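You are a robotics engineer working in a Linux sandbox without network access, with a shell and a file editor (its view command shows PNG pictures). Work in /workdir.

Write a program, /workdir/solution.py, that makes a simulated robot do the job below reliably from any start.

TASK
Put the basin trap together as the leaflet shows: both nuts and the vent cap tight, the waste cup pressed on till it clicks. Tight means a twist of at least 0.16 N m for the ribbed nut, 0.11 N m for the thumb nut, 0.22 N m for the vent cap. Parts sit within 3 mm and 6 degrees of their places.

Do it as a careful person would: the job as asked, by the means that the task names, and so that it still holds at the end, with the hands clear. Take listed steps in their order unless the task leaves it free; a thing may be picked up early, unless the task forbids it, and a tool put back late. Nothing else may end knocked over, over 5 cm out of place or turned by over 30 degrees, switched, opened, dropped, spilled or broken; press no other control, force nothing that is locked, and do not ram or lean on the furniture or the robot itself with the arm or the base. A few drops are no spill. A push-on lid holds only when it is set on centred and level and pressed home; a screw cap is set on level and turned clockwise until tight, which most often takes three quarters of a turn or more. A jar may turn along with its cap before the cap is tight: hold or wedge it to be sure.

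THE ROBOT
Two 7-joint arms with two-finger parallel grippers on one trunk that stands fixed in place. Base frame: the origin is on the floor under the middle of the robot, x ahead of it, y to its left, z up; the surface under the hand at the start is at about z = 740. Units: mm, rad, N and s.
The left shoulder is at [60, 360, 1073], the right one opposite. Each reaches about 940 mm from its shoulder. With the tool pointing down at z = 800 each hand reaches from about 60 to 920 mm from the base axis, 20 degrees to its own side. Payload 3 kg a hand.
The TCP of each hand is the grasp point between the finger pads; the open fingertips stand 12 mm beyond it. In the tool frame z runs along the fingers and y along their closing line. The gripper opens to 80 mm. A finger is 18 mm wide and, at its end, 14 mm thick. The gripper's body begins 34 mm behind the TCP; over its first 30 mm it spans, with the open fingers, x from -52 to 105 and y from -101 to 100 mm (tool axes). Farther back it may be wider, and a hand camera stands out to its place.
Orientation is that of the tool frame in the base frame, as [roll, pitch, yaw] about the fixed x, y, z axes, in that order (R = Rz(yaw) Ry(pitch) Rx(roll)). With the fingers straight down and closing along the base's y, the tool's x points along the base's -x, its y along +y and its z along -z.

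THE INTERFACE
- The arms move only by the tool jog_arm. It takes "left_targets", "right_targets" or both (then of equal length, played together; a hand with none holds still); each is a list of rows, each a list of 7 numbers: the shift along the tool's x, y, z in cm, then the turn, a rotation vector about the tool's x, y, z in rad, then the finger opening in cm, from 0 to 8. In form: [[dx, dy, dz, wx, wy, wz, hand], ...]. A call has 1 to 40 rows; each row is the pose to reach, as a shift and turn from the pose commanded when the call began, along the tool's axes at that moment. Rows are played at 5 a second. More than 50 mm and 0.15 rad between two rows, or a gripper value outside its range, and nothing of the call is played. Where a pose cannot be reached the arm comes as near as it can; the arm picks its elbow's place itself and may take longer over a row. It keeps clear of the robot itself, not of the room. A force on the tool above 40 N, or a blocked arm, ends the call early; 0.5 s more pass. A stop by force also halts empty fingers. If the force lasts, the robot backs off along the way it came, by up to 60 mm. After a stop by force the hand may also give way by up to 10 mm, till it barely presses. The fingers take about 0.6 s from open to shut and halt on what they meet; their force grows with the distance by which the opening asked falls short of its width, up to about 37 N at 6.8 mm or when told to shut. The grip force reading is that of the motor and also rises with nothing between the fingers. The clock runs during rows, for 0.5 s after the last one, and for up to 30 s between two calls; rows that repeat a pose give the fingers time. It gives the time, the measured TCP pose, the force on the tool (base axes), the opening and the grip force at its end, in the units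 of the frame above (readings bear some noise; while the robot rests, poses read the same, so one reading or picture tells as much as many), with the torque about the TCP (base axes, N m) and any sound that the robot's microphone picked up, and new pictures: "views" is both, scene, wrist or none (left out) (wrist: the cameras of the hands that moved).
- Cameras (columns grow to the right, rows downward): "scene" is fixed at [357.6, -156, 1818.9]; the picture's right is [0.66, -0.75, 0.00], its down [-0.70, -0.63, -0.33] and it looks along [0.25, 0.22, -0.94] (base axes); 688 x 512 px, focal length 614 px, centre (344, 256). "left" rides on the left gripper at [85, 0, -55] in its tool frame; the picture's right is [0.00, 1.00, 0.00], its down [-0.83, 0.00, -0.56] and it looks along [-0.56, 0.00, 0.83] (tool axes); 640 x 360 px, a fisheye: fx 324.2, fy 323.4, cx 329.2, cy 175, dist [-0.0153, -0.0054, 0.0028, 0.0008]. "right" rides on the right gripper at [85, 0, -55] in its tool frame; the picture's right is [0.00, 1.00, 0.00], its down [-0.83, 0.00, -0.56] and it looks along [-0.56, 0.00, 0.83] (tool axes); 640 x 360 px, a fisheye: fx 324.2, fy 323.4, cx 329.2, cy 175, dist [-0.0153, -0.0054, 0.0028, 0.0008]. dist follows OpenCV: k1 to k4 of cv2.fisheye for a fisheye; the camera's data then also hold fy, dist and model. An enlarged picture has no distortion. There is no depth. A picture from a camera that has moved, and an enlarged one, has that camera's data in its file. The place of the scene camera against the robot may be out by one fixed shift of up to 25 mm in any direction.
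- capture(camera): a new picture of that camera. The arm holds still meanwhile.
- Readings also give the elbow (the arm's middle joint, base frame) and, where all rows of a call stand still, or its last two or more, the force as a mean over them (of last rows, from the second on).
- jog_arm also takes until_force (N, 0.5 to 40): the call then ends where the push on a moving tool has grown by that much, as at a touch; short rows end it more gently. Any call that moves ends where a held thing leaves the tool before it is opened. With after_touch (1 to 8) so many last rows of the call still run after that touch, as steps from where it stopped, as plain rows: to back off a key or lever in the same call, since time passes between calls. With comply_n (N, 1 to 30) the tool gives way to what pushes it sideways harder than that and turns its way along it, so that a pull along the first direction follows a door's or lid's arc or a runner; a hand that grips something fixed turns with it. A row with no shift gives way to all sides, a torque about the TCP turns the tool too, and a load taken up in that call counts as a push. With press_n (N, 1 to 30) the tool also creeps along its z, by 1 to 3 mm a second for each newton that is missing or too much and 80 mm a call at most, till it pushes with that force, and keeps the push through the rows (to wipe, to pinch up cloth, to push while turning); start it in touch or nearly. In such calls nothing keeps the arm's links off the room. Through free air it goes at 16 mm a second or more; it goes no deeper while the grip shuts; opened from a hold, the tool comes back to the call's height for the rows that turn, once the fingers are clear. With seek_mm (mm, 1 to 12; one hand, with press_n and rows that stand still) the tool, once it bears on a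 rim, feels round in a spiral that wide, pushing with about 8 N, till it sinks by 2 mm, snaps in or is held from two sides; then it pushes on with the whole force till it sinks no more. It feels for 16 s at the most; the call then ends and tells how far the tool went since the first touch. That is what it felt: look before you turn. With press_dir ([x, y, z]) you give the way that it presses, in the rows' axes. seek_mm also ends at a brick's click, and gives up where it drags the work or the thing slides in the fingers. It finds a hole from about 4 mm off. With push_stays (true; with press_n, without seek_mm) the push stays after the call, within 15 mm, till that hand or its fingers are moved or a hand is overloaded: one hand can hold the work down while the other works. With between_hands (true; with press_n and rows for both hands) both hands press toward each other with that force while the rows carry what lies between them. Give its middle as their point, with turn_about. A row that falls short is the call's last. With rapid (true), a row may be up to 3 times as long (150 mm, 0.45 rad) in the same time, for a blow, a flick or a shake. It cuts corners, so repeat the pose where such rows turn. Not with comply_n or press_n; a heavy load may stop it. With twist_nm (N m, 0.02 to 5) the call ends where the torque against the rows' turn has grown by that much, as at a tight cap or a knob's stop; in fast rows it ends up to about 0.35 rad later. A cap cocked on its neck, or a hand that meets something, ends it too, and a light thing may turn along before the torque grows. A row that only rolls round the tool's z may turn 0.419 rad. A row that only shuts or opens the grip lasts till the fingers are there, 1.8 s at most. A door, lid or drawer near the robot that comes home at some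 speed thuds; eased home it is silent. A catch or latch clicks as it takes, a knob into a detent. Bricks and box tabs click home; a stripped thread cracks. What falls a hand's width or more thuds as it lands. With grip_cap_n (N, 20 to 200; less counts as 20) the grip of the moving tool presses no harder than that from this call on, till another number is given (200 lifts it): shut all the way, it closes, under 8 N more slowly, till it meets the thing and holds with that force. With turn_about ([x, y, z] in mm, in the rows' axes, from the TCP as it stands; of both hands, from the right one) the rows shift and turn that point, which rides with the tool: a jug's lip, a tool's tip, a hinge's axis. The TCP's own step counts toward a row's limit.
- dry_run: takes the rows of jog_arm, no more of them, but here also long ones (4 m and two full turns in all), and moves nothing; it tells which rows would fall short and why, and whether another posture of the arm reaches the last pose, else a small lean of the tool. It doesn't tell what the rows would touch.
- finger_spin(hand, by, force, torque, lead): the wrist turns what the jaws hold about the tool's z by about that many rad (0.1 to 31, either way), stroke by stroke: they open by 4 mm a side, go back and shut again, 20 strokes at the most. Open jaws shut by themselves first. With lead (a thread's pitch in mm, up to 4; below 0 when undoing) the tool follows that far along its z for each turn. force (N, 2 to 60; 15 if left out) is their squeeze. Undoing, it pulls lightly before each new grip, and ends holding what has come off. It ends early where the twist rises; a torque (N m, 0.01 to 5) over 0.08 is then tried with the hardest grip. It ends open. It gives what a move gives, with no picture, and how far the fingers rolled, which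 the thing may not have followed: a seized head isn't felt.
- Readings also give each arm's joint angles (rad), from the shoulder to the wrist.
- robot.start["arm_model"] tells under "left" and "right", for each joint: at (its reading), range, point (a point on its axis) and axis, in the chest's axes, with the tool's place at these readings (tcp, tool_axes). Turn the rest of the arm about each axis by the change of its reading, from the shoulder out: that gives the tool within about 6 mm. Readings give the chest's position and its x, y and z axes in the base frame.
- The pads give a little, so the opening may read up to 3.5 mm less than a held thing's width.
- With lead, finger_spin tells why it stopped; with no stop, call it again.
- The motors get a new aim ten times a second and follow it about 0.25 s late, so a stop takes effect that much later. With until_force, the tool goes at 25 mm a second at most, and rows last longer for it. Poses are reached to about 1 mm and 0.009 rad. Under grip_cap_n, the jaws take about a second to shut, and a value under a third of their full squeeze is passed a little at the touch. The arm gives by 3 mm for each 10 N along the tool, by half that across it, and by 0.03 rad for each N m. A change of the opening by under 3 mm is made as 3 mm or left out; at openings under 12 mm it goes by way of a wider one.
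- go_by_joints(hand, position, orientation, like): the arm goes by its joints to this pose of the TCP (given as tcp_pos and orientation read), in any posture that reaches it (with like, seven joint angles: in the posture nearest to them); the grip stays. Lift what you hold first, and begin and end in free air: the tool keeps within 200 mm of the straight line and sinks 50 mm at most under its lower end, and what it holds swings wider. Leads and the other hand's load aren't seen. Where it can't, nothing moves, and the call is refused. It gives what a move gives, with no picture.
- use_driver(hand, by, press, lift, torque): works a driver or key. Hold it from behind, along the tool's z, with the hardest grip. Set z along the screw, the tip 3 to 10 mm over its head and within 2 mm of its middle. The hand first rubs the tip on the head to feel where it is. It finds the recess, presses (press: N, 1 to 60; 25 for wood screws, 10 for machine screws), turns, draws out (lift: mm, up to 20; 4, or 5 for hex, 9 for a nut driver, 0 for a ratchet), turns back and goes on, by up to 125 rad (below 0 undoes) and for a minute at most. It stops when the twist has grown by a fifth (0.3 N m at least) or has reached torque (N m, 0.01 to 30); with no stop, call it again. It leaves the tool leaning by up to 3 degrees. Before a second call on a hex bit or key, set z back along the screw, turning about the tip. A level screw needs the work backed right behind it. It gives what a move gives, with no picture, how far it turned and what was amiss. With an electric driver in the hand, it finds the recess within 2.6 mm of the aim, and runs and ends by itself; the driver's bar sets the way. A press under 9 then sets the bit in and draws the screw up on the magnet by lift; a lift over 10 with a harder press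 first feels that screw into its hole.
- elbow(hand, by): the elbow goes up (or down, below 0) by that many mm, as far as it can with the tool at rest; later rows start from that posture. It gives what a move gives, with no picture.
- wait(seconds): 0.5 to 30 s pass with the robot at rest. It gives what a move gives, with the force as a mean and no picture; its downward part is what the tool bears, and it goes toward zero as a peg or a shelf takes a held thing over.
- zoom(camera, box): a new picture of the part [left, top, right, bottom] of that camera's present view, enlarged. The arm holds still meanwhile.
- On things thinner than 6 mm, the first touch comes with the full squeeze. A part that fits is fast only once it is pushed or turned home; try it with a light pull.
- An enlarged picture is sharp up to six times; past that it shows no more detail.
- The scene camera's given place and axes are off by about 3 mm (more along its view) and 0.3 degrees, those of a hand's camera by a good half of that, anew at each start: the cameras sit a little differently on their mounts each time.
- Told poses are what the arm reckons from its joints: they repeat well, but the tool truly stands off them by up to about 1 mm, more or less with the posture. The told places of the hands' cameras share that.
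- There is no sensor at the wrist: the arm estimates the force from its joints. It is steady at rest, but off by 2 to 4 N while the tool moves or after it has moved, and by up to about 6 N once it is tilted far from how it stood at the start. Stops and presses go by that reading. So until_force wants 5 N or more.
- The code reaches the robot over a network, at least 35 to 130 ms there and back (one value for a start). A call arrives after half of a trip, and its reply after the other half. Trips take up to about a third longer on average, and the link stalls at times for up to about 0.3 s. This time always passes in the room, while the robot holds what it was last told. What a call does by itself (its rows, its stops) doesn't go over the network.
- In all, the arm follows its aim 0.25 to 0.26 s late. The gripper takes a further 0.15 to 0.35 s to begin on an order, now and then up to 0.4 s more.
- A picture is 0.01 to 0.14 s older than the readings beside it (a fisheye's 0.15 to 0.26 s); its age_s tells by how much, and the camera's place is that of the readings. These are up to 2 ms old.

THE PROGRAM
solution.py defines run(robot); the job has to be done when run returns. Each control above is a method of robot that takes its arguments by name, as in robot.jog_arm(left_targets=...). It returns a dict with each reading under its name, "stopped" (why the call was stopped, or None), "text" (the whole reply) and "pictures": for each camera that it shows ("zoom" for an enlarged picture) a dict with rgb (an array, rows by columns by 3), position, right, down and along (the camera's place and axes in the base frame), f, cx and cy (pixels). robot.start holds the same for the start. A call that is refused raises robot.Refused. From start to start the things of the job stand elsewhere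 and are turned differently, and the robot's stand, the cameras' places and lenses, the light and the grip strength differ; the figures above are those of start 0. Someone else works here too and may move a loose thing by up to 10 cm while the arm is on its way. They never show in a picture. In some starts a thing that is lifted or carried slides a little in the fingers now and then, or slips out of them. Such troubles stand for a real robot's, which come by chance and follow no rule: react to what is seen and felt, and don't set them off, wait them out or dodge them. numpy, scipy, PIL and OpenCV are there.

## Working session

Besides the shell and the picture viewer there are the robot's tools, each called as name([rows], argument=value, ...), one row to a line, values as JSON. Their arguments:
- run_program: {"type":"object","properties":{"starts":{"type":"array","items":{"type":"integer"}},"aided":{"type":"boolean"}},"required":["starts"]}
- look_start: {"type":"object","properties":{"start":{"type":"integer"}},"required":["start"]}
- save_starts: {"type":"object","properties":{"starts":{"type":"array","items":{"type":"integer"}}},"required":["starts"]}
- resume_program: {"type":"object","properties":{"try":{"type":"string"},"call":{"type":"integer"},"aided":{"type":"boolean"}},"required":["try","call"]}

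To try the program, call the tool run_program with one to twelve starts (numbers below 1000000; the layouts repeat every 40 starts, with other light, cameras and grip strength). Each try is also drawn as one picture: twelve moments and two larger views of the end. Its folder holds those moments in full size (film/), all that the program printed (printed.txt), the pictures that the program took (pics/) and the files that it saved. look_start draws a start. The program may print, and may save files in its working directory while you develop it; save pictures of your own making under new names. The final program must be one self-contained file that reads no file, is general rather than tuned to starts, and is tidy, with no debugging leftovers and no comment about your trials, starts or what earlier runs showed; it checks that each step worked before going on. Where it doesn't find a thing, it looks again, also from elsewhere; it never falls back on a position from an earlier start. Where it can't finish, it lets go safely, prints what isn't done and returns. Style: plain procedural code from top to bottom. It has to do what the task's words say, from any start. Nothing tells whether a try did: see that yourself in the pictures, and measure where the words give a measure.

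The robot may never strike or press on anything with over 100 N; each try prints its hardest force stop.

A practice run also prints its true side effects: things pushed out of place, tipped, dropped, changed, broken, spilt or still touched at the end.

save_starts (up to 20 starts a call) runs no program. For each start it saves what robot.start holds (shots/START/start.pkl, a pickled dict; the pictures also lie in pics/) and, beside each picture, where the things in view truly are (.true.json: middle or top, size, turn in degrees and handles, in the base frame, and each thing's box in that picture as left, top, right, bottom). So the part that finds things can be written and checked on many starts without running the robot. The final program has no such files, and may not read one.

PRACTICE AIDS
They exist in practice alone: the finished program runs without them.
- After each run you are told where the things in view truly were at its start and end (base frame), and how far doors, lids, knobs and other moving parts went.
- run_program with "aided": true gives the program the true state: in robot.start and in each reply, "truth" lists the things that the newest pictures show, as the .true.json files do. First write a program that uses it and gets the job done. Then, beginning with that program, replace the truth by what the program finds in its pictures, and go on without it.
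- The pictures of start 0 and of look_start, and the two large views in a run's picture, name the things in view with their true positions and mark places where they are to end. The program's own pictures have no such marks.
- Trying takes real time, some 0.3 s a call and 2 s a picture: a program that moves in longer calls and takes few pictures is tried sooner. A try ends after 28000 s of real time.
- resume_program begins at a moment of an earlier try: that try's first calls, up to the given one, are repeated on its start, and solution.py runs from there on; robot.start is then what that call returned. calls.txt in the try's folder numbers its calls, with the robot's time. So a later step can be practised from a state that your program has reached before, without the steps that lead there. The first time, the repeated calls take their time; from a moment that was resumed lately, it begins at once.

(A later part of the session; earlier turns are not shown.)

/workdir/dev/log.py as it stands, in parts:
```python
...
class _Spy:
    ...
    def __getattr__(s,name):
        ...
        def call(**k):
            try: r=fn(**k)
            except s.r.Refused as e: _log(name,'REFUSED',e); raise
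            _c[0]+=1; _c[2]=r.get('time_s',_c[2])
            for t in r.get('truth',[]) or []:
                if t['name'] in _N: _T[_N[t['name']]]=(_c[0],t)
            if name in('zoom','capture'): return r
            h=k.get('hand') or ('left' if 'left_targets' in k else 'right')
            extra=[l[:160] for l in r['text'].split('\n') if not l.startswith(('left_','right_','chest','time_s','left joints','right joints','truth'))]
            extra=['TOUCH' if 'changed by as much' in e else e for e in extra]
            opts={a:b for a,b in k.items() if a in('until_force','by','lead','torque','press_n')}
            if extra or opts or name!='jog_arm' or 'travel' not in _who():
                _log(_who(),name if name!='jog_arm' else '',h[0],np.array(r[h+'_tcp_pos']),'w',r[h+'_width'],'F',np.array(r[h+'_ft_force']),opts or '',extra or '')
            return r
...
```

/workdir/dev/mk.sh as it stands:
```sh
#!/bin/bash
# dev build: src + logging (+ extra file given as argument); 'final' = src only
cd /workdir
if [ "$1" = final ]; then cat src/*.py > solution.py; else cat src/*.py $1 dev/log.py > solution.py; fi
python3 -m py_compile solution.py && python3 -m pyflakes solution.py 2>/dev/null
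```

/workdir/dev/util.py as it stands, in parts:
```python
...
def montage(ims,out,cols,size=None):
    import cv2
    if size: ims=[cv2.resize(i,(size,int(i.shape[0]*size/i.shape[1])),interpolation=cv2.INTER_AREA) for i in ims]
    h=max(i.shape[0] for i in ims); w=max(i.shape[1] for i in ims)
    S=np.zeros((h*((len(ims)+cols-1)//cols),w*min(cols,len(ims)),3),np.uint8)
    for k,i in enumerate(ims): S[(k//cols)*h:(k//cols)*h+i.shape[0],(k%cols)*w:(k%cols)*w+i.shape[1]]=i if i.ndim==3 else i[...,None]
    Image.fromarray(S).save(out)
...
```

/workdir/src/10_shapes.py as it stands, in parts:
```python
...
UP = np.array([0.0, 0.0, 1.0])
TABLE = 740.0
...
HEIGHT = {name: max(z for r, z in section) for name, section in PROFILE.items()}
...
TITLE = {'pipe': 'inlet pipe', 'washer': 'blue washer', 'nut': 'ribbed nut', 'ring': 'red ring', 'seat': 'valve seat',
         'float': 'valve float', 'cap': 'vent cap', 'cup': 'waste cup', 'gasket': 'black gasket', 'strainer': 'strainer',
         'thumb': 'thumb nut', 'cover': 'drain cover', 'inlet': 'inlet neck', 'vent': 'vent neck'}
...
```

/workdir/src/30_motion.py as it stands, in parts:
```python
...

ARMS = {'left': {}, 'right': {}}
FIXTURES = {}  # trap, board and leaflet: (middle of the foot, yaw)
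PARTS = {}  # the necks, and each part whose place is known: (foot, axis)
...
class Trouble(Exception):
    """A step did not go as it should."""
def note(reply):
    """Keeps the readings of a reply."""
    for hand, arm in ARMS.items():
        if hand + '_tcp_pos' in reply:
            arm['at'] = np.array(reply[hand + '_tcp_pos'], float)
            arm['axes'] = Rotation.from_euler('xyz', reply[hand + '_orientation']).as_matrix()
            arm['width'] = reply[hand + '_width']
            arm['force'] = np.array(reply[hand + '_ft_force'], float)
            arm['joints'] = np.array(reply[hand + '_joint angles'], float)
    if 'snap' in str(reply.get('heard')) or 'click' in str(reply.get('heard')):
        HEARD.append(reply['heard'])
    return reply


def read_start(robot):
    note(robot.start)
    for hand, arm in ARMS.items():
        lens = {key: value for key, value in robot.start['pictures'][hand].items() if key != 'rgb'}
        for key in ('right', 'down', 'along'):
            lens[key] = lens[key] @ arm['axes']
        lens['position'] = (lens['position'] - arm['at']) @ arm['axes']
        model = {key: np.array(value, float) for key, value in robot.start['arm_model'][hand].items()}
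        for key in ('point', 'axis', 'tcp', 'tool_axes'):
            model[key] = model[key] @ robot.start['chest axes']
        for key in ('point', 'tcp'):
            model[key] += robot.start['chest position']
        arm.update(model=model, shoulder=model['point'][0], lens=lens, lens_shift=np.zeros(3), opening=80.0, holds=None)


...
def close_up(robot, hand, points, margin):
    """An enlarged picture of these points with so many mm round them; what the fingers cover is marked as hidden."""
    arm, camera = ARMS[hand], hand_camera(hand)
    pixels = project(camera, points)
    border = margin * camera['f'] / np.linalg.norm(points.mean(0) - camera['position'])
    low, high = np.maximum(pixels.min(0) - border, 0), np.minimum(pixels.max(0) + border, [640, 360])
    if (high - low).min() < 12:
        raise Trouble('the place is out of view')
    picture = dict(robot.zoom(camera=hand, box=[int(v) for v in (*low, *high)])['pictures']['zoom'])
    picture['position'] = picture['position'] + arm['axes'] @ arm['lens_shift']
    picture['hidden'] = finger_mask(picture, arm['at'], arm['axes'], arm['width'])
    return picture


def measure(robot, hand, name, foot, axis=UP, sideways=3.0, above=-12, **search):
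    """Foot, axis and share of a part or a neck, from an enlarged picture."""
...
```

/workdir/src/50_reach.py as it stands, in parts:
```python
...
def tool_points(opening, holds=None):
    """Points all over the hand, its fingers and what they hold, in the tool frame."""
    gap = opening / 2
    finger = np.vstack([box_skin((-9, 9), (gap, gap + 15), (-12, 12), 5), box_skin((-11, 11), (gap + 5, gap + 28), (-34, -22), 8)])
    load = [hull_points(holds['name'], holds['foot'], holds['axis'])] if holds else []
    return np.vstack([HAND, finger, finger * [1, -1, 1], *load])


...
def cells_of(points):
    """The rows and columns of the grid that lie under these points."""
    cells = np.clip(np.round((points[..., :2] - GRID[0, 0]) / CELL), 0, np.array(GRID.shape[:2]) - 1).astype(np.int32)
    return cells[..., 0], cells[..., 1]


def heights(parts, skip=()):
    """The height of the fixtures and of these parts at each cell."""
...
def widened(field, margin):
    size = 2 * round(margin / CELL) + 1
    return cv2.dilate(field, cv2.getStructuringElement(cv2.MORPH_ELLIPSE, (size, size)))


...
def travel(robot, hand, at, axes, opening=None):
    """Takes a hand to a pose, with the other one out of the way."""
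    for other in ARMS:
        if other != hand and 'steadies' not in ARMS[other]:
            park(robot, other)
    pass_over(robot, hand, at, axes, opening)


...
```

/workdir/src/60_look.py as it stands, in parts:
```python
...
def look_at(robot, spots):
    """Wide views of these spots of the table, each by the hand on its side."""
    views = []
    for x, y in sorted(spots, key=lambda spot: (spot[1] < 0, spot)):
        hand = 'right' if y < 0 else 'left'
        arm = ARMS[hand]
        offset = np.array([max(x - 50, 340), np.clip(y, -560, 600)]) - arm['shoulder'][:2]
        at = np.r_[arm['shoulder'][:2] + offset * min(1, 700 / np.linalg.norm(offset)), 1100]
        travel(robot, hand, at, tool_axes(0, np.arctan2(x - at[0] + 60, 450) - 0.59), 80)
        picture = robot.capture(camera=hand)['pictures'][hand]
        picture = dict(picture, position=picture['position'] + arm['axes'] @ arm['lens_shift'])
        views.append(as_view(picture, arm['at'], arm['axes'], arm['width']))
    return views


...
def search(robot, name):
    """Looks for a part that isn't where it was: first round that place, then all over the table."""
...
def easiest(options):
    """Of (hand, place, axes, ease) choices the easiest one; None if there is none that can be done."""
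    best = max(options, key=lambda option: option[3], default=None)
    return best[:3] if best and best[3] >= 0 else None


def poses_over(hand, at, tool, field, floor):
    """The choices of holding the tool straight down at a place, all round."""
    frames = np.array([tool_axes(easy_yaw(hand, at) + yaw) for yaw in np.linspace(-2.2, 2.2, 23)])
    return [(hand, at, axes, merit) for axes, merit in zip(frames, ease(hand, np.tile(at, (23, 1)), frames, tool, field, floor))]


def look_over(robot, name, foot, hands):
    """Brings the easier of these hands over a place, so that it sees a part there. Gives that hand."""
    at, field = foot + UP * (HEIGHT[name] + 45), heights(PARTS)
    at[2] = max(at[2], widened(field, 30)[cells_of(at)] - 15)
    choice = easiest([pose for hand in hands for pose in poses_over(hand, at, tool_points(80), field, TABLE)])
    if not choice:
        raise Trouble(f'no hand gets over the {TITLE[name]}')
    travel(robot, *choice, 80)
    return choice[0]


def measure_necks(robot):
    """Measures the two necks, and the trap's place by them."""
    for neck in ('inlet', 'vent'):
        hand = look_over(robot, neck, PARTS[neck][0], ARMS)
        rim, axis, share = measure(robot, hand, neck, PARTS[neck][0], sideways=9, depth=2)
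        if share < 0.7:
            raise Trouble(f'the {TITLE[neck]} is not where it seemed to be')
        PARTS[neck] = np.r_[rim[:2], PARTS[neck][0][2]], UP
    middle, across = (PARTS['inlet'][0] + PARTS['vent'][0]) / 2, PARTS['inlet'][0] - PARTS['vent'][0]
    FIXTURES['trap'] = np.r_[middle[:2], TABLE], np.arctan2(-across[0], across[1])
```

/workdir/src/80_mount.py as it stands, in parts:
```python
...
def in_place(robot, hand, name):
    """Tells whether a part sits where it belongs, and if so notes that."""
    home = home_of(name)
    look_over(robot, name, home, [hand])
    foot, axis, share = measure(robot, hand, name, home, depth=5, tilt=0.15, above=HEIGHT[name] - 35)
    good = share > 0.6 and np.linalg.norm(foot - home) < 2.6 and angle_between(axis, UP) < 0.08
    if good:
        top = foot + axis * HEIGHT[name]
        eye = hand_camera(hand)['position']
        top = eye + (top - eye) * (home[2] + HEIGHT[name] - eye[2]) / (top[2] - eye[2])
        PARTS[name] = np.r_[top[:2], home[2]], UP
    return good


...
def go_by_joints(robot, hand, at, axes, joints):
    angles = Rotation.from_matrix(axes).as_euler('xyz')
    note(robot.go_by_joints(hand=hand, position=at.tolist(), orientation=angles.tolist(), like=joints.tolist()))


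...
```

```bash
cd /workdir; python3 - <<'EOF'
import re
def sub(path, old, new, count=1):
    s=open(path).read()
    assert s.count(old)>=1, (path, old)
    open(path,'w').write(s.replace(old,new) if count==0 else s.replace(old,new,count))
open('dev/ed.py','w').write('''def sub(path, old, new):
    import glob
    path=glob.glob('/workdir/src/%s*'%path)[0] if len(path)==2 else path
    s=open(path).read()
    assert s.count(old)==1, (path, s.count(old), old)
    open(path,'w').write(s.replace(old,new))
def redef(path, name, new):
    """replace the top-level function name by the text new"""
    import glob, re
    path=glob.glob('/workdir/src/%s*'%path)[0]
    s=open(path).read()
    m=re.search(r'^def %s\\(.*?(?=^\\S|\\Z)'%name, s[s.index('def %s('%name):].replace('def %s('%name,'def %s('%name,1), re.S|re.M)
    a=s.index('def %s('%name); rest=s[a+4:]; e=re.search(r'^\\S',rest[rest.index('\\n'):],re.M)
    b=a+4+rest.index('\\n')+e.start() if e else len(s)
    open(path,'w').write(s[:a]+(new.strip('\\n')+'\\n\\n\\n' if new.strip() else '')+s[b:])
''')
import sys; sys.path.insert(0,'dev')
from ed import sub, redef
sub('30',"ARMS = {'left': {}, 'right': {}}","ARMS = {hand: {'bias': np.zeros(3), 'lens_shift': np.zeros(3), 'opening': 80.0, 'holds': None} for hand in ('left', 'right')}")
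sub('30',"np.array(reply[hand + '_tcp_pos'], float)","reply[hand + '_tcp_pos'] + arm['bias']")
sub('30',"lens=lens, lens_shift=np.zeros(3), opening=80.0, holds=None)","lens=lens)")
sub('30',"picture['position'] = picture['position'] + arm['axes'] @ arm['lens_shift']","picture['position'] = picture['position'] + arm['axes'] @ arm['lens_shift'] + arm['bias']")
sub('60',"position=picture['position'] + arm['axes'] @ arm['lens_shift'])","position=picture['position'] + arm['axes'] @ arm['lens_shift'] + arm['bias'])")
redef('60','look_over','''
def viewpoint(name, foot, hand):
    """The easiest pose of a hand over a place from which it sees a part there; None if it doesn't get there."""
    at, field = foot + UP * (HEIGHT[name] + 45), heights(PARTS)
    at[2] = max(at[2], widened(field, 30)[cells_of(at)] - 15)
    return easiest(poses_over(hand, at, tool_points(80), field, TABLE))
''')
redef('60','measure_necks','''
def measure_necks(robot):
    """Measures the necks with each hand that gets over them, and makes the hands agree on where they are."""
    measured = []
    for hand, arm in ARMS.items():
        for neck in sorted(('inlet', 'vent'), key=lambda neck: neck not in measured):
            pose = viewpoint(neck, PARTS[neck][0], hand)
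            if not pose or (neck in measured and arm['bias'].any()):
                continue
            travel(robot, *pose, 80)
            rim, axis, share = measure(robot, hand, neck, PARTS[neck][0], sideways=9, depth=2)
            if share < 0.7:
                raise Trouble(f'the {TITLE[neck]} is not where it seemed to be')
            off = (rim - PARTS[neck][0]) * [1, 1, 0]
            if neck in measured:
                arm['bias'], arm['at'] = -off, arm['at'] - off
            else:
                PARTS[neck] = PARTS[neck][0] + off, UP
                measured.append(neck)
    if len(measured) < 2:
        raise Trouble('the trap is out of reach')
    middle, across = (PARTS['inlet'][0] + PARTS['vent'][0]) / 2, PARTS['inlet'][0] - PARTS['vent'][0]
    FIXTURES['trap'] = np.r_[middle[:2], TABLE], np.arctan2(-across[0], across[1])
''')
sub('80',"    look_over(robot, name, home, [hand])\n","    travel(robot, *viewpoint(name, home, hand), 80)\n")
sub('80',"np.linalg.norm(foot - home) < 2.6 and","np.abs(foot - home).max() < 2.8 and")
sub('80',"position=at.tolist()","position=(at - ARMS[hand]['bias']).tolist()")
EOF
tail -30 src/60_look.py; dev/mk.sh
```

```text
    """The easiest pose of a hand over a place from which it sees a part there; None if it doesn't get there."""
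    at, field = foot + UP * (HEIGHT[name] + 45), heights(PARTS)
    at[2] = max(at[2], widened(field, 30)[cells_of(at)] - 15)
    return easiest(poses_over(hand, at, tool_points(80), field, TABLE))


def measure_necks(robot):
    """Measures the necks with each hand that gets over them, and makes the hands agree on where they are."""
    measured = []
    for hand, arm in ARMS.items():
        for neck in sorted(('inlet', 'vent'), key=lambda neck: neck not in measured):
            pose = viewpoint(neck, PARTS[neck][0], hand)
            if not pose or (neck in measured and arm['bias'].any()):
                continue
            travel(robot, *pose, 80)
            rim, axis, share = measure(robot, hand, neck, PARTS[neck][0], sideways=9, depth=2)
            if share < 0.7:
                raise Trouble(f'the {TITLE[neck]} is not where it seemed to be')
            off = (rim - PARTS[neck][0]) * [1, 1, 0]
            if neck in measured:
                arm['bias'], arm['at'] = -off, arm['at'] - off
            else:
                PARTS[neck] = PARTS[neck][0] + off, UP
                measured.append(neck)
    if len(measured) < 2:
        raise Trouble('the trap is out of reach')
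    middle, across = (PARTS['inlet'][0] + PARTS['vent'][0]) / 2, PARTS['inlet'][0] - PARTS['vent'][0]
    FIXTURES['trap'] = np.r_[middle[:2], TABLE], np.arctan2(-across[0], across[1])
```

run_program(starts=[17,11], aided=true)

```text
start 17: the program ran to its end; ended at 991 s after 379 calls; force stops 1, the hardest at 41 N; side effects: none; picture: runs/024_start17/film.png
truly, at the start (base frame, mm): inlet pipe middle [410.0, 467.0, 782.0], turned 15.0 degrees; blue washer middle [750.0, 165.0, 761.0], turned -88.0 degrees; red ring middle [742.0, 404.0, 759.0], turned -88.0 degrees; valve seat middle [662.0, -302.0, 752.0], turned -114.0 degrees; valve float middle [415.0, 73.0, 756.0], turned -162.0 degrees; black gasket middle [747.0, 242.0, 760.0], turned -88.0 degrees; strainer middle [744.0, 327.0, 762.0], turned -88.0 degrees; drain cover middle [495.0, -287.0, 751.0], turned -97.0 degrees; ribbed nut middle [453.0, 258.0, 753.0], turned 11.0 degrees; vent cap middle [419.0, -397.0, 761.0], turned 156.0 degrees; waste cup middle [596.0, 223.0, 774.0], turned 79.0 degrees; thumb nut middle [625.0, -226.0, 746.0], turned 91.0 degrees; ribbed board middle [746.0, 282.0, 748.0], turned -88.0 degrees
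truly, at the end (base frame, mm): inlet pipe middle [590.0, 15.0, 877.0], turned -146.0 degrees; blue washer middle [590.0, 15.0, 869.0], turned -99.0 degrees; red ring middle [591.0, -75.0, 870.0], turned -126.0 degrees; valve seat middle [590.0, -74.0, 883.0], turned -91.0 degrees; valve float middle [590.0, -74.0, 891.0], turned -162.0 degrees; black gasket middle [591.0, 15.0, 943.0], turned -107.0 degrees; strainer middle [590.0, 15.0, 952.0], turned -117.0 degrees; drain cover middle [591.0, 16.0, 969.0], turned -70.0 degrees; ribbed nut middle [590.0, 15.0, 864.0], turned -173.0 degrees; vent cap middle [590.0, -75.0, 894.0], turned -168.0 degrees; waste cup middle [590.0, 15.0, 934.0], turned 62.0 degrees; thumb nut middle [590.0, 15.0, 963.0], turned 47.0 degrees

start 11: the program ran to its end; ended at 482 s after 291 calls; force stops 0; side effects: none; picture: runs/024_start11/film.png
truly, at the start (base frame, mm): inlet pipe middle [477.0, 97.0, 782.0], turned 162.0 degrees; blue washer middle [642.0, 287.0, 761.0], turned -81.0 degrees; red ring middle [606.0, 524.0, 759.0], turned -81.0 degrees; valve seat middle [586.0, -154.0, 752.0], turned -58.0 degrees; valve float middle [475.0, -352.0, 756.0], turned -26.0 degrees; black gasket middle [630.0, 364.0, 760.0], turned -81.0 degrees; strainer middle [617.0, 448.0, 762.0], turned -81.0 degrees; drain cover middle [420.0, -106.0, 751.0], turned -7.0 degrees; ribbed nut middle [817.0, 461.0, 753.0], turned 84.0 degrees; vent cap middle [538.0, -76.0, 761.0], turned -173.0 degrees; waste cup middle [469.0, 467.0, 774.0], turned -5.0 degrees; thumb nut middle [526.0, -230.0, 746.0], turned 77.0 degrees; ribbed board middle [624.0, 404.0, 748.0], turned -81.0 degrees; leaflet middle [837.0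, -59.0, 873.0], turned -92.0 degrees
truly, at the end (base frame, mm): inlet pipe middle [590.0, 115.0, 877.0], turned 179.0 degrees; blue washer middle [590.0, 118.0, 917.0], turned -49.0 degrees; red ring middle [606.0, 524.0, 759.0], turned -81.0 degrees; valve seat middle [586.0, -154.0, 752.0], turned -58.0 degrees; valve float middle [475.0, -352.0, 756.0], turned -26.0 degrees; black gasket middle [630.0, 364.0, 760.0], turned -81.0 degrees; strainer middle [617.0, 448.0, 762.0], turned -81.0 degrees; drain cover middle [420.0, -106.0, 751.0], turned -7.0 degrees; ribbed nut middle [817.0, 461.0, 753.0], turned 84.0 degrees; vent cap middle [450.0, -10.0, 761.0], turned 180.0 degrees; waste cup middle [469.0, 467.0, 774.0], turned -5.0 degrees; thumb nut middle [526.0, -230.0, 746.0], turned 77.0 degrees
Trying again: the blue washer is not where it was.
Trying again: the blue washer is not to be seen.
Trying again: the blue washer is not to be seen.
Trying again: the blue washer is not to be seen.
Trying again: the blue washer is not to be seen.
Giving up: the blue washer could not be mounted. Not mounted: blue washer, ribbed nut, red ring, valve seat, valve float, vent cap, waste cup, black gasket, strainer, thumb nut, drain cover
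```

```bash
cd /workdir; cut -c1-200 runs/024_start17/log.txt | sed -n '/== mount cup/,$p' | grep -v "travel<\|park<" | head -150
```

```text
[233 t568] == mount cup
[239 t580]   FIT 38 take cup [595.5  221.7  740.34] d(tool) [-0.3 -2.  -0.3] tilt [0.2 0.2] 0.96  true [596.0, 223.0, 774.0] tilt 0
[240 t582] take<fetch  l [595.6 221.5 827.6] w 71.1 F [-0.7 -0.8  1.8]  
[241 t586] take<fetch  l [595.7 221.5 780.1] w 71.1 F [-2.1 -0.8  2.3] {'until_force': 8} 
[242 t588] take<fetch  l [594.9 221.7 781.2] w 54.7 F [-1.5 -0.8  1.5]  
[243 t589] take<fetch  l [595.6 221.9 804.7] w 54.7 F [-0.1 -1.7 -0.6]  
[247 t594]   FIT 39 check_load cup [589.53  12.67 960.89] d(tool) [ 0.2 -0.3 -1.2] tilt [-0.3  0.4] 0.93  true [590.0, 14.0, 995.0] tilt 0
[248 t594]   FIT 40 set_on pipe [590.11  13.05 834.54] d(tool) [-0.4  0.3 -0. ] tilt [-0.1 -0. ] 0.91  true [590.0, 15.0, 877.0] tilt 0
[249 t597] set_on<mount  l [590.2  13.5 962.6] w 54.7 F [-1.1 -2.2  2.1]  
[250 t598] set_on<mount  l [590.8  12.8 941.3] w 54.7 F [-0.6 -0.7  6. ] {'until_force': 6} 
[251 t600] let_go<mount  l [590.   13.3 939.5] w 67.6 F [-0.4 -1.1  2.4]  
[252 t602] let_go<mount  l [590.7  13.2 976.5] w 67.6 F [-0.5 -1.4 -0.4]  
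[253 t604] press_down<mount  l [589.9  12.4 976.6] w 43.7 F [-0.2 -1.9  0.4]  
[254 t608] press_down<mount  l [590.7  12.  952. ] w 43.7 F [-0.7 -0.1  4.5] {'until_force': 38} ['heard: snap', 'stops so far: 1, the hardest at 41 N', 'stopped in row 17 (left hand): the force on th
[255 t609] press_down<mount  l [590.2  13.8 976.4] w 43.7 F [-1.  -3.  -0.2]  ['stops so far: 1, the hardest at 41 N']
[259 t613]   FIT 41 in_place cup [590.66  12.99 900.62] d(tool) [-0.5  0.3 -0.5] tilt [-0.3  0.1] 0.88  true [591.0, 14.0, 934.0] tilt 0
[259 t613] == mount gasket
[262 t619]   FIT 42 take gasket [747.17 240.71 756.38] d(tool) [-2.  -1.2  0.6] tilt [-0.1 -0.2] 0.99  true [747.0, 242.0, 760.0] tilt 0
[263 t621] take<fetch  l [766.6 254.4 782.9] w 18.2 F [-1.3 -2.2  2.1]  ['stops so far: 1, the hardest at 41 N']
[264 t623] take<fetch  l [767.  254.7 768.8] w 18.2 F [ 0.  -2.5  2.8] {'until_force': 5} ['stops so far: 1, the hardest at 41 N', 'TOUCH']
[265 t624] take<fetch  l [766.4 254.  769.8] w 18.2 F [ 0.2 -1.   1.5]  ['stops so far: 1, the hardest at 41 N']
[266 t626] take<fetch  l [765.8 254.4 770.3] w 8.0 F [ 0.  -2.4  0.1]  ['stops so far: 1, the hardest at 41 N']
[267 t627] take<fetch  l [766.8 254.9 795.2] w 8.0 F [-0.9 -1.1 -0.2]  ['stops so far: 1, the hardest at 41 N']
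[271 t633]   FIT 43 check_load gasket [ 590.04   11.09 1006.87] d(tool) [-0.9 -0.7  0.6] tilt [0.1 0.3] 0.99  true [590.0, 13.0, 1011.0] tilt 0
[272 t633]   FIT 44 set_on cup [590.66  12.63 900.17] d(tool) [ 0.1 -0.1 -0.1] tilt [-0.1  0.1] 0.89  true [591.0, 14.0, 934.0] tilt 0
[273 t636] set_on<mount  l [613.9  18.8 984.3] w 8.0 F [-0.7 -0.6  1. ]  ['stops so far: 1, the hardest at 41 N']
[274 t638] set_on<mount  l [614.4  19.  956.8] w 8.0 F [ 0.1 -1.4  4.4] {'until_force': 6} ['stops so far: 1, the hardest at 41 N']
[275 t640] let_go<mount  l [617.1  19.1 957.2] w 16.0 F [ 0.  -1.1  5.3]  ['stops so far: 1, the hardest at 41 N']
[276 t641] let_go<mount  l [616.2  19.9 989.7] w 16.0 F [-1.3 -1.5 -0.2]  ['stops so far: 1, the hardest at 41 N']
[280 t645]   FIT 45 in_place gasket [592.21  13.18 942.16] d(tool) [-0.7  1.8 -2.9] tilt [0.3 5.1] 0.97  true [592.0, 15.0, 945.0] tilt 5
[281 t647] press_down<mount  l [590.6  12.1 990.1] w 44.8 F [-0.6 -1.5  1.8]  ['stops so far: 1, the hardest at 41 N']
[282 t650] press_down<mount  l [590.9  12.2 958. ] w 44.8 F [ 0.  -1.5  3. ] {'until_force': 6} ['stops so far: 1, the hardest at 41 N', 'TOUCH']
[283 t652] press_down<mount  l [590.6  13.  990.3] w 44.8 F [-1.5 -2.3  0.7]  ['stops so far: 1, the hardest at 41 N']
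[284 t656] press_down<mount  l [591.4  12.6 990.5] w 44.8 F [-1.8 -1.3  1.7]  ['stops so far: 1, the hardest at 41 N']
[285 t659] press_down<mount  l [591.3  12.7 957.9] w 44.8 F [ 0.4 -2.1  1.6] {'until_force': 6} ['stops so far: 1, the hardest at 41 N', 'TOUCH']
[286 t660] press_down<mount  l [590.3  11.6 990.9] w 44.8 F [-0.5 -2.3  1. ]  ['stops so far: 1, the hardest at 41 N']
[290 t666]   FIT 46 in_place gasket [590.91  12.65 939.79] d(tool) [-0.9  0.5 -0.5] tilt [ 0.3 -0.1] 0.94  true [591.0, 14.0, 943.0] tilt 0
[290 t666] == mount strainer
[294 t672]   FIT 47 take strainer [744.85 325.64 756.17] d(tool) [-2.3 -1.   0.8] tilt [-0.1  0.2] 0.91  true [744.0, 327.0, 762.0] tilt 0
[295 t674] take<fetch  l [744.5 325.1 788.5] w 44.8 F [-1.2 -1.1  0.5]  ['stops so far: 1, the hardest at 41 N']
[296 t676] take<fetch  l [745.2 325.5 773.2] w 30.8 F [ 0.7 -1.4  3.9] {'until_force': 8} ['stops so far: 1, the hardest at 41 N']
[297 t678] take<fetch  l [745.2 325.5 773.3] w 14.8 F [ 0.8 -1.3  4. ]  ['stops so far: 1, the hardest at 41 N']
[298 t680] take<fetch  l [744.6 326.  798.1] w 14.8 F [-0.1 -2.2 -1.2]  ['stops so far: 1, the hardest at 41 N']
[302 t686]   FIT 48 check_load strainer [ 590.99   12.79 1007.69] d(tool) [0.  0.2 0.7] tilt [-0.1  0.1] 0.87  true [591.0, 14.0, 1014.0] tilt 0
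[303 t686]   FIT 49 set_on cup [590.72  13.04 900.54] d(tool) [ 0.5  0.  -0.4] tilt [0.1 0. ] 0.92  true [591.0, 14.0, 934.0] tilt 0
[304 t688] set_on<mount  l [590.5  12.9 987.2] w 14.8 F [ 0.4 -1.6  2. ]  ['stops so far: 1, the hardest at 41 N']
[305 t690] set_on<mount  l [590.9  12.3 962.6] w 14.8 F [ 0.5 -0.1  5.6] {'until_force': 6} ['stops so far: 1, the hardest at 41 N']
[306 t692] let_go<mount  l [590.9  12.5 961.3] w 27.7 F [-0.7 -1.5  2.8]  ['stops so far: 1, the hardest at 41 N']
[307 t694] let_go<mount  l [590.6  12.2 997.2] w 27.7 F [-0.3 -0.9  0.2]  ['stops so far: 1, the hardest at 41 N']
[311 t698]   FIT 50 in_place strainer [590.67  12.82 945.64] d(tool) [-0.7  0.3 -0.2] tilt [0.1 0. ] 0.93  true [591.0, 14.0, 952.0] tilt 0
[311 t698] == mount thumb
[317 t712]   FIT 51 take thumb [ 625.16 -227.45  738.29] d(tool) [0.2 1.7 1.7] tilt [ 0.2 -0.3] 0.96  true [625.0, -226.0, 746.0] tilt 0
[318 t714] take<fetch  r [ 625.2 -225.2  773.1] w 39.1 F [0.9 0.1 3.2]  ['stops so far: 1, the hardest at 41 N']
[319 t716] take<fetch  r [ 624.9 -226.1  754.7] w 39.1 F [0.8 0.4 3.2] {'until_force': 8} ['stops so far: 1, the hardest at 41 N']
[320 t717] take<fetch  r [ 624.9 -225.8  754.2] w 23.9 F [1.  0.6 2.6]  ['stops so far: 1, the hardest at 41 N']
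[321 t718] take<fetch  r [ 625.1 -225.9  779.2] w 23.9 F [ 0.9  0.3 -0.9]  ['stops so far: 1, the hardest at 41 N']
[325 t725]   FIT 52 check_load thumb [ 591.04   12.55 1005.15] d(tool) [-0.1  0.1  2.1] tilt [-0.4 -0.3] 1.00  true [591.0, 14.0, 1013.0] tilt 1
[326 t725]   FIT 53 set_on cup [590.78  12.31 899.81] d(tool) [ 0.2 -0.   0.3] tilt [0.1 0.1] 0.99  true [591.0, 14.0, 934.0] tilt 0
[327 t727] set_on<mount  r [590.8  14.  987.5] w 23.9 F [ 1.5 -0.3  1.5]  ['stops so far: 1, the hardest at 41 N']
[328 t728] set_on<mount  r [590.6  14.2 977.2] w 23.9 F [ 1.1 -0.2  3.6] {'until_force': 6} ['stops so far: 1, the hardest at 41 N', 'TOUCH']
[329 t731] let_go<mount  r [590.6  14.2 977.2] w 36.9 F [ 1.3 -0.2  3.5]  ['stops so far: 1, the hardest at 41 N']
[330 t732] let_go<mount  r [ 590.6   13.9 1012.7] w 36.9 F [2.2 0.1 0.9]  ['stops so far: 1, the hardest at 41 N']
[330 t732] == screw_thumb_nut 
[334 t745] go_by_joints<hold_cup go_by_joints l [ 583.5   81.6 1182.3] w 79.4 F [-4.9 -0.1 -1.2]  ['stops so far: 1, the hardest at 41 N']
[335 t749] hold_cup<screw_thumb_nut  l [582.7  83.1 922.4] w 61.6 F [-5.3 -0.8 -0.3]  ['stops so far: 1, the hardest at 41 N']
[336 t753] hold_cup<screw_thumb_nut  l [590.5  11.6 916.6] w 61.6 F [-4.6  0.5  0. ] {'until_force': 8} ['stops so far: 1, the hardest at 41 N']
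[337 t755] hold_cup<screw_thumb_nut  l [591.1  12.6 916.9] w 40.3 F [-4.5 -0.4 -1.1]  ['stops so far: 1, the hardest at 41 N']
[340 t761]   FIT 54 screw_thumb_nut thumb [591.95  12.87 961.7 ] d(tool) [-0.6 -1.1 -0.3] tilt [-0.3 -0.1] 0.92  true [592.0, 14.0, 969.0] tilt 1
[341 t763] screw_thumb_nut<mount  r [592.2  14.9 996.4] w 38.4 F [0.8 1.1 2.6]  ['stops so far: 1, the hardest at 41 N']
[342 t765] screw_thumb_nut<mount  r [591.6  14.6 975.9] w 38.4 F [ 1.7 -0.2  1. ] {'until_force': 8} ['stops so far: 1, the hardest at 41 N']
[343 t830] spin_tight<screw_thumb_nut finger_spin r [591.3  15.3 973.6] w 37.6 F [ 1.6 -0.7  1.5] {'by': 20, 'torque': 0.2, 'lead': 1} ['stops so far: 1, the hardest at 41 N', 'fingers rolled: 17.802'
[344 t892] spin_tight<screw_thumb_nut finger_spin r [591.5  15.1 972.4] w 37.6 F [ 1.  -2.  -0.4] {'by': 20, 'torque': 0.2, 'lead': 1} ['stops so far: 1, the hardest at 41 N', 'fingers rolled: 15.708'
[345 t928] spin_tight<screw_thumb_nut finger_spin r [591.6  14.8 972.7] w 37.6 F [1.2 0.6 0.3] {'by': 20, 'torque': 0.2, 'lead': 1} ['stops so far: 1, the hardest at 41 N', 'fingers rolled: 3.927', 's
[346 t929] screw_thumb_nut<mount  r [591.5  14.8 972.7] w 40.7 F [1.2 0.6 0.3]  ['stops so far: 1, the hardest at 41 N']
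[350 t939] leave_cup<screw_thumb_nut  l [591.1  12.7 916.9] w 61.9 F [-5.7 -1.1 -0.5]  ['stops so far: 1, the hardest at 41 N']
[351 t941] leave_cup<screw_thumb_nut  l [583.7  82.2 917.4] w 61.9 F [-2.5 -1.8 -1.1]  ['stops so far: 1, the hardest at 41 N']
[352 t944] leave_cup<screw_thumb_nut  l [ 582.8   81.2 1181.3] w 61.9 F [-4.7 -0.7 -2.9]  ['stops so far: 1, the hardest at 41 N']
[353 t948] go_by_joints<leave_cup go_by_joints l [ 349.5  430.3 1182.9] w 61.9 F [ 0.4 -1.5 -0.1]  ['stops so far: 1, the hardest at 41 N']
[356 t954]   FIT 55 in_place thumb [590.27  13.8  955.29] d(tool) [-0.3  0.1  1.2] tilt [-0.6 -0.1] 0.90  true [590.0, 15.0, 963.0] tilt 0
[356 t954] == mount cover
[359 t959]   FIT 56 take cover [ 495.31 -288.31  738.47] d(tool) [ 0.9 -1.   1.5] tilt [ 0. -0.] 0.97  true [495.0, -287.0, 751.0] tilt 0
[360 t961] take<fetch  r [ 495.7 -286.3  781.2] w 67.6 F [-0.4 -0.3  2. ]  ['stops so far: 1, the hardest at 41 N']
[361 t963] take<fetch  r [ 495.3 -286.7  757.1] w 67.6 F [-0.7  0.8  0.5] {'until_force': 8} ['stops so far: 1, the hardest at 41 N']
[362 t965] take<fetch  r [ 495.2 -286.7  757.1] w 52.4 F [-0.7  0.9  0.4]  ['stops so far: 1, the hardest at 41 N']
[363 t966] take<fetch  r [ 495.  -286.9  782.8] w 52.4 F [0.2 0.6 0.1]  ['stops so far: 1, the hardest at 41 N']
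[367 t973]   FIT 57 check_load cover [ 590.46   13.57 1007.63] d(tool) [-0.3 -0.   1.6] tilt [0.2 0.1] 1.00  true [590.0, 14.0, 1020.0] tilt 0
[368 t973]   FIT 58 set_on thumb [590.38  14.21 954.73] d(tool) [-1.4 -0.1  1.8] tilt [-0.2 -0.1] 0.89  true [590.0, 15.0, 963.0] tilt 0
[369 t975] set_on<mount  r [590.1  15.  990.6] w 52.4 F [1.6 1.2 1.9]  ['stops so far: 1, the hardest at 41 N']
[370 t977] set_on<mount  r [590.8  16.  976. ] w 52.4 F [-0.1 -0.1  6.3] {'until_force': 6} ['stops so far: 1, the hardest at 41 N']
[371 t979] let_go<mount  r [590.7  16.1 976. ] w 65.4 F [0.6 0.8 1.1]  ['stops so far: 1, the hardest at 41 N']
[372 t980] let_go<mount  r [ 590.9   15.6 1009. ] w 65.4 F [ 0.7 -0.1  0.5]  ['stops so far: 1, the hardest at 41 N']
[376 t984]   FIT 59 in_place cover [590.91  14.33 957.51] d(tool) [-1.  -0.5 -0.5] tilt [ 0.2 -0.3] 0.99  true [591.0, 16.0, 969.0] tilt 0
[379 t991] END mounted 12 real 1385 s cpu 31 s
```

View /workdir/runs/024_start17/film.png

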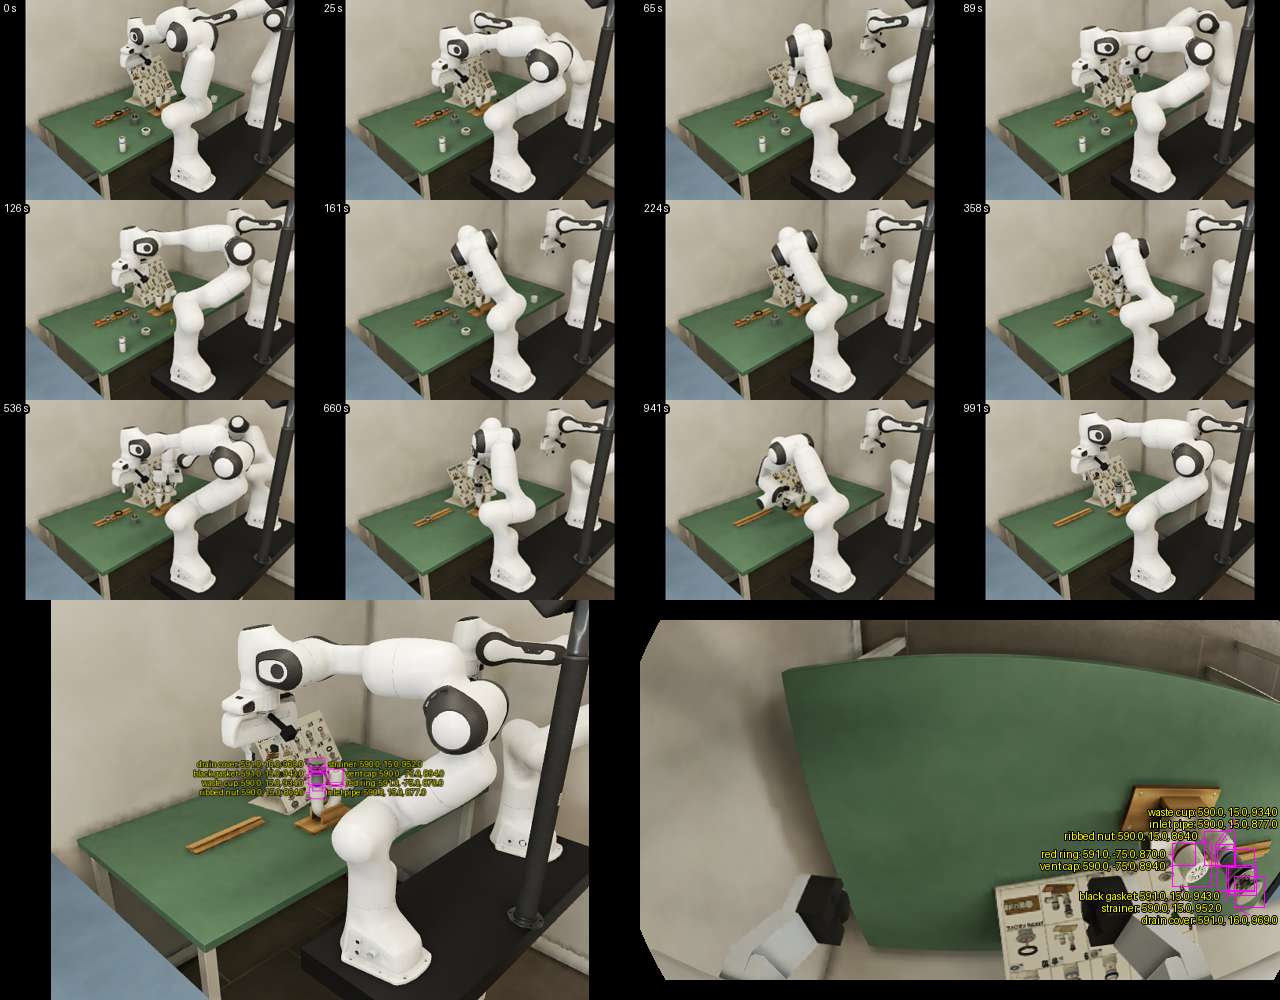

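```bash
cd /workdir; sed -i "s/'chest','time_s',/'chest','time_s','stops so far',/" dev/log.py; cut -c1-200 runs/024_start11/log.txt | sed -n '/== mount washer/,/TROUBLE/p' | head -40; grep -h "finger_spin" runs/024_start17/log.txt | cut -c1-330 | sed "s/'stops so far[^']*', //"; cd runs/024_start11; python3 -c "
import sys,glob; sys.path.insert(0,'/workdir/dev')
from util import *
fs=sorted(glob.glob('fit_*washer.jpg')); print(fs)
montage([np.array(Image.open(f)) for f in fs],'/workdir/pics/m.png',4,320)"
```

```text
[112 t199] == mount washer
[115 t204]   FIT 15 take washer [642.23 285.85 756.28] d(tool) [-1.  -0.5  0.7] tilt [-0.1  0.2] 0.99  true [642.0, 287.0, 761.0] tilt 0
[116 t206] take<fetch  l [656.  296.  785.1] w 15.6 F [-0.1  1.1 -0.1]  
[117 t208] take<fetch  l [656.1 296.7 769.3] w 15.6 F [ 0.   0.2 -0.5] {'until_force': 5} ['TOUCH']
[118 t209] take<fetch  l [656.2 296.5 770.8] w 15.6 F [-0.8  0.6 -0.3]  
[119 t211] take<fetch  l [656.2 296.6 770.8] w 4.9 F [-1.2  0.7 -0.6]  
[120 t213] take<fetch  l [655.8 297.  796. ] w 5.2 F [ 0.4  0.1 -0.4]  
[124 t218]   FIT 16 check_load washer [589.   112.84 958.37] d(tool) [-1.4 -0.5  0.7] tilt [ 0.2 -0.1] 0.99  true [589.0, 114.0, 963.0] tilt 0
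[125 t218]   FIT 17 set_on pipe [589.83 114.16 834.4 ] d(tool) [-0.3  0.1  0.1] tilt [-0.1 -0. ] 0.85  true [590.0, 115.0, 877.0] tilt 0
[126 t220] set_on<mount  l [607.1 121.6 937.2] w 5.2 F [0.4 0.9 0.2]  
[127 t221] set_on<mount  l [607.  121.3 932.4] w 5.2 F [-0.1  0.7  5.1] {'until_force': 6} 
[128 t224] let_go<mount  l [606.8 121.2 932.5] w 18.2 F [-0.1  1.6 -0.3]  
[129 t226] let_go<mount  l [606.6 121.6 965.5] w 18.2 F [-0.5  0.6 -1.1]  
[132 t229]   FIT 18 in_place washer [587.29 115.91 863.81] d(tool) [ 2.8 -1.2  1.2] tilt [5.2 5.3] 0.59  true [593.0, 116.0, 917.0] tilt 34
[133 t231] press_down<mount  l [589.2 114.4 917.7] w 55.1 F [-0.4  1.   0. ]  
[134 t232] press_down<mount  l [591.8 114.9 910.6] w 37.7 F [5.2 1.8 0.4] {'until_force': 6} ['TOUCH']
[135 t233] press_down<mount  l [588.6 114.6 917.1] w 38.2 F [ 4.4  0.6 -1.7]  
[136 t237] press_down<mount  l [588.6 114.4 917.6] w 37.7 F [1.2 3.6 0.5]  
[137 t238] press_down<mount  l [588.5 114.2 914.2] w 37.2 F [ 1.4  1.2 -1.5] {'until_force': 6} ['TOUCH']
[138 t239] press_down<mount  l [589.4 114.1 917.4] w 37.2 F [-0.6  1.6 -2. ]  
[142 t245]   FIT 19 in_place washer [586.62 117.93 864.4 ] d(tool) [ 5.  -1.2  0.6] tilt [-4.   7.1] 0.58  true [590.0, 118.0, 917.0] tilt 31
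[142 t245] !! TROUBLE in mount the blue washer is not where it was
[142 t245] == mount washer
[142 t245] == search washer
[152 t257] == find_parts 
[152 t257]   -> ring[606, 523, 757]0.85 seat[587, -154, 740]0.85 float[477, -351, 740]0.92 cap[451, -10, 740]0.97 cup[470, 468, 740]0.68 gasket[632, 364, 757]0.70 strainer[618, 449, 757]0.87 thumb[527
[178 t297] == find_parts 
[178 t297]   -> nut[818, 461, 740]0.77 ring[606, 524, 757]0.86 seat[586, -154, 740]0.87 float[477, -352, 740]0.93 cap[451, -8, 740]0.94 cup[470, 467, 740]0.81 gasket[631, 365, 757]0.71 strainer[618, 4
[178 t297] !! TROUBLE in search the blue washer is not to be seen
[178 t297] == mount washer
[178 t297] == search washer
[189 t316] == find_parts 
[189 t316]   -> ring[606, 523, 757]0.84 seat[587, -154, 740]0.84 float[476, -350, 740]0.91 cap[451, -10, 740]0.97 cup[470, 468, 740]0.69 gasket[631, 363, 757]0.71 strainer[618, 449, 757]0.87 thumb[527
[215 t357] == find_parts 
[215 t357]   -> nut[819, 461, 740]0.76 ring[606, 524, 757]0.86 seat[586, -154, 740]0.86 float[477, -352, 740]0.93 cap[451, -8, 740]0.93 cup[471, 467, 740]0.81 gasket[631, 364, 757]0.70 strainer[618, 4
[215 t357] !! TROUBLE in search the blue washer is not to be seen
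[215 t357] == mount washer
[215 t357] == search washer
[226 t376] == find_parts 
[226 t376]   -> ring[606, 523, 757]0.84 seat[587, -154, 740]0.83 float[477, -352, 740]0.91 cap[451, -10, 740]0.96 cup[470, 468, 740]0.68 gasket[631, 363, 757]0.71 strainer[618, 449, 757]0.87 thumb[527
[132 t236] screw_nut<mount finger_spin l [589.6  16.  887.8] w 76.0 F [-0.1 -1.3  2. ] {'by': 3, 'torque': 0.3, 'lead': 3} ['fingers rolled: 3.002', 'strokes: 2']
[136 t320] spin_tight<screw_nut finger_spin l [589.7  14.5 885.5] w 65.4 F [ 0.  -0.9  0.2] {'by': 20, 'torque': 0.3} ['fingers rolled: 18.012', 'strokes: 8', 'stopped: the twist at the wrist rose to the torque asked for']
[227 t536] spin_tight<mount finger_spin r [590.  -74.8 908.7] w 69.5 F [1.7 0.1 1.9] {'by': 20, 'torque': 0.36, 'lead': 3} ['fingers rolled: 17.802', 'strokes: 7']
[228 t560] spin_tight<mount finger_spin r [590.1 -74.8 908.9] w 68.4 F [0.4 0.1 0.1] {'by': 20, 'torque': 0.36, 'lead': 3} ['fingers rolled: 0.733', 'strokes: 2', 'stopped: the twist at the wrist rose to the torque asked for']
[343 t830] spin_tight<screw_thumb_nut finger_spin r [591.3  15.3 973.6] w 37.6 F [ 1.6 -0.7  1.5] {'by': 20, 'torque': 0.2, 'lead': 1} ['fingers rolled: 17.802', 'strokes: 7']
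[344 t892] spin_tight<screw_thumb_nut finger_spin r [591.5  15.1 972.4] w 37.6 F [ 1.  -2.  -0.4] {'by': 20, 'torque': 0.2, 'lead': 1} ['fingers rolled: 15.708', 'strokes: 6']
[345 t928] spin_tight<screw_thumb_nut finger_spin r [591.6  14.8 972.7] w 37.6 F [1.2 0.6 0.3] {'by': 20, 'torque': 0.2, 'lead': 1} ['fingers rolled: 3.927', 'strokes: 4', 'stopped: the twist at the wrist rose to the torque asked for']
['fit_015_washer.jpg', 'fit_016_washer.jpg', 'fit_018_washer.jpg', 'fit_019_washer.jpg']
```

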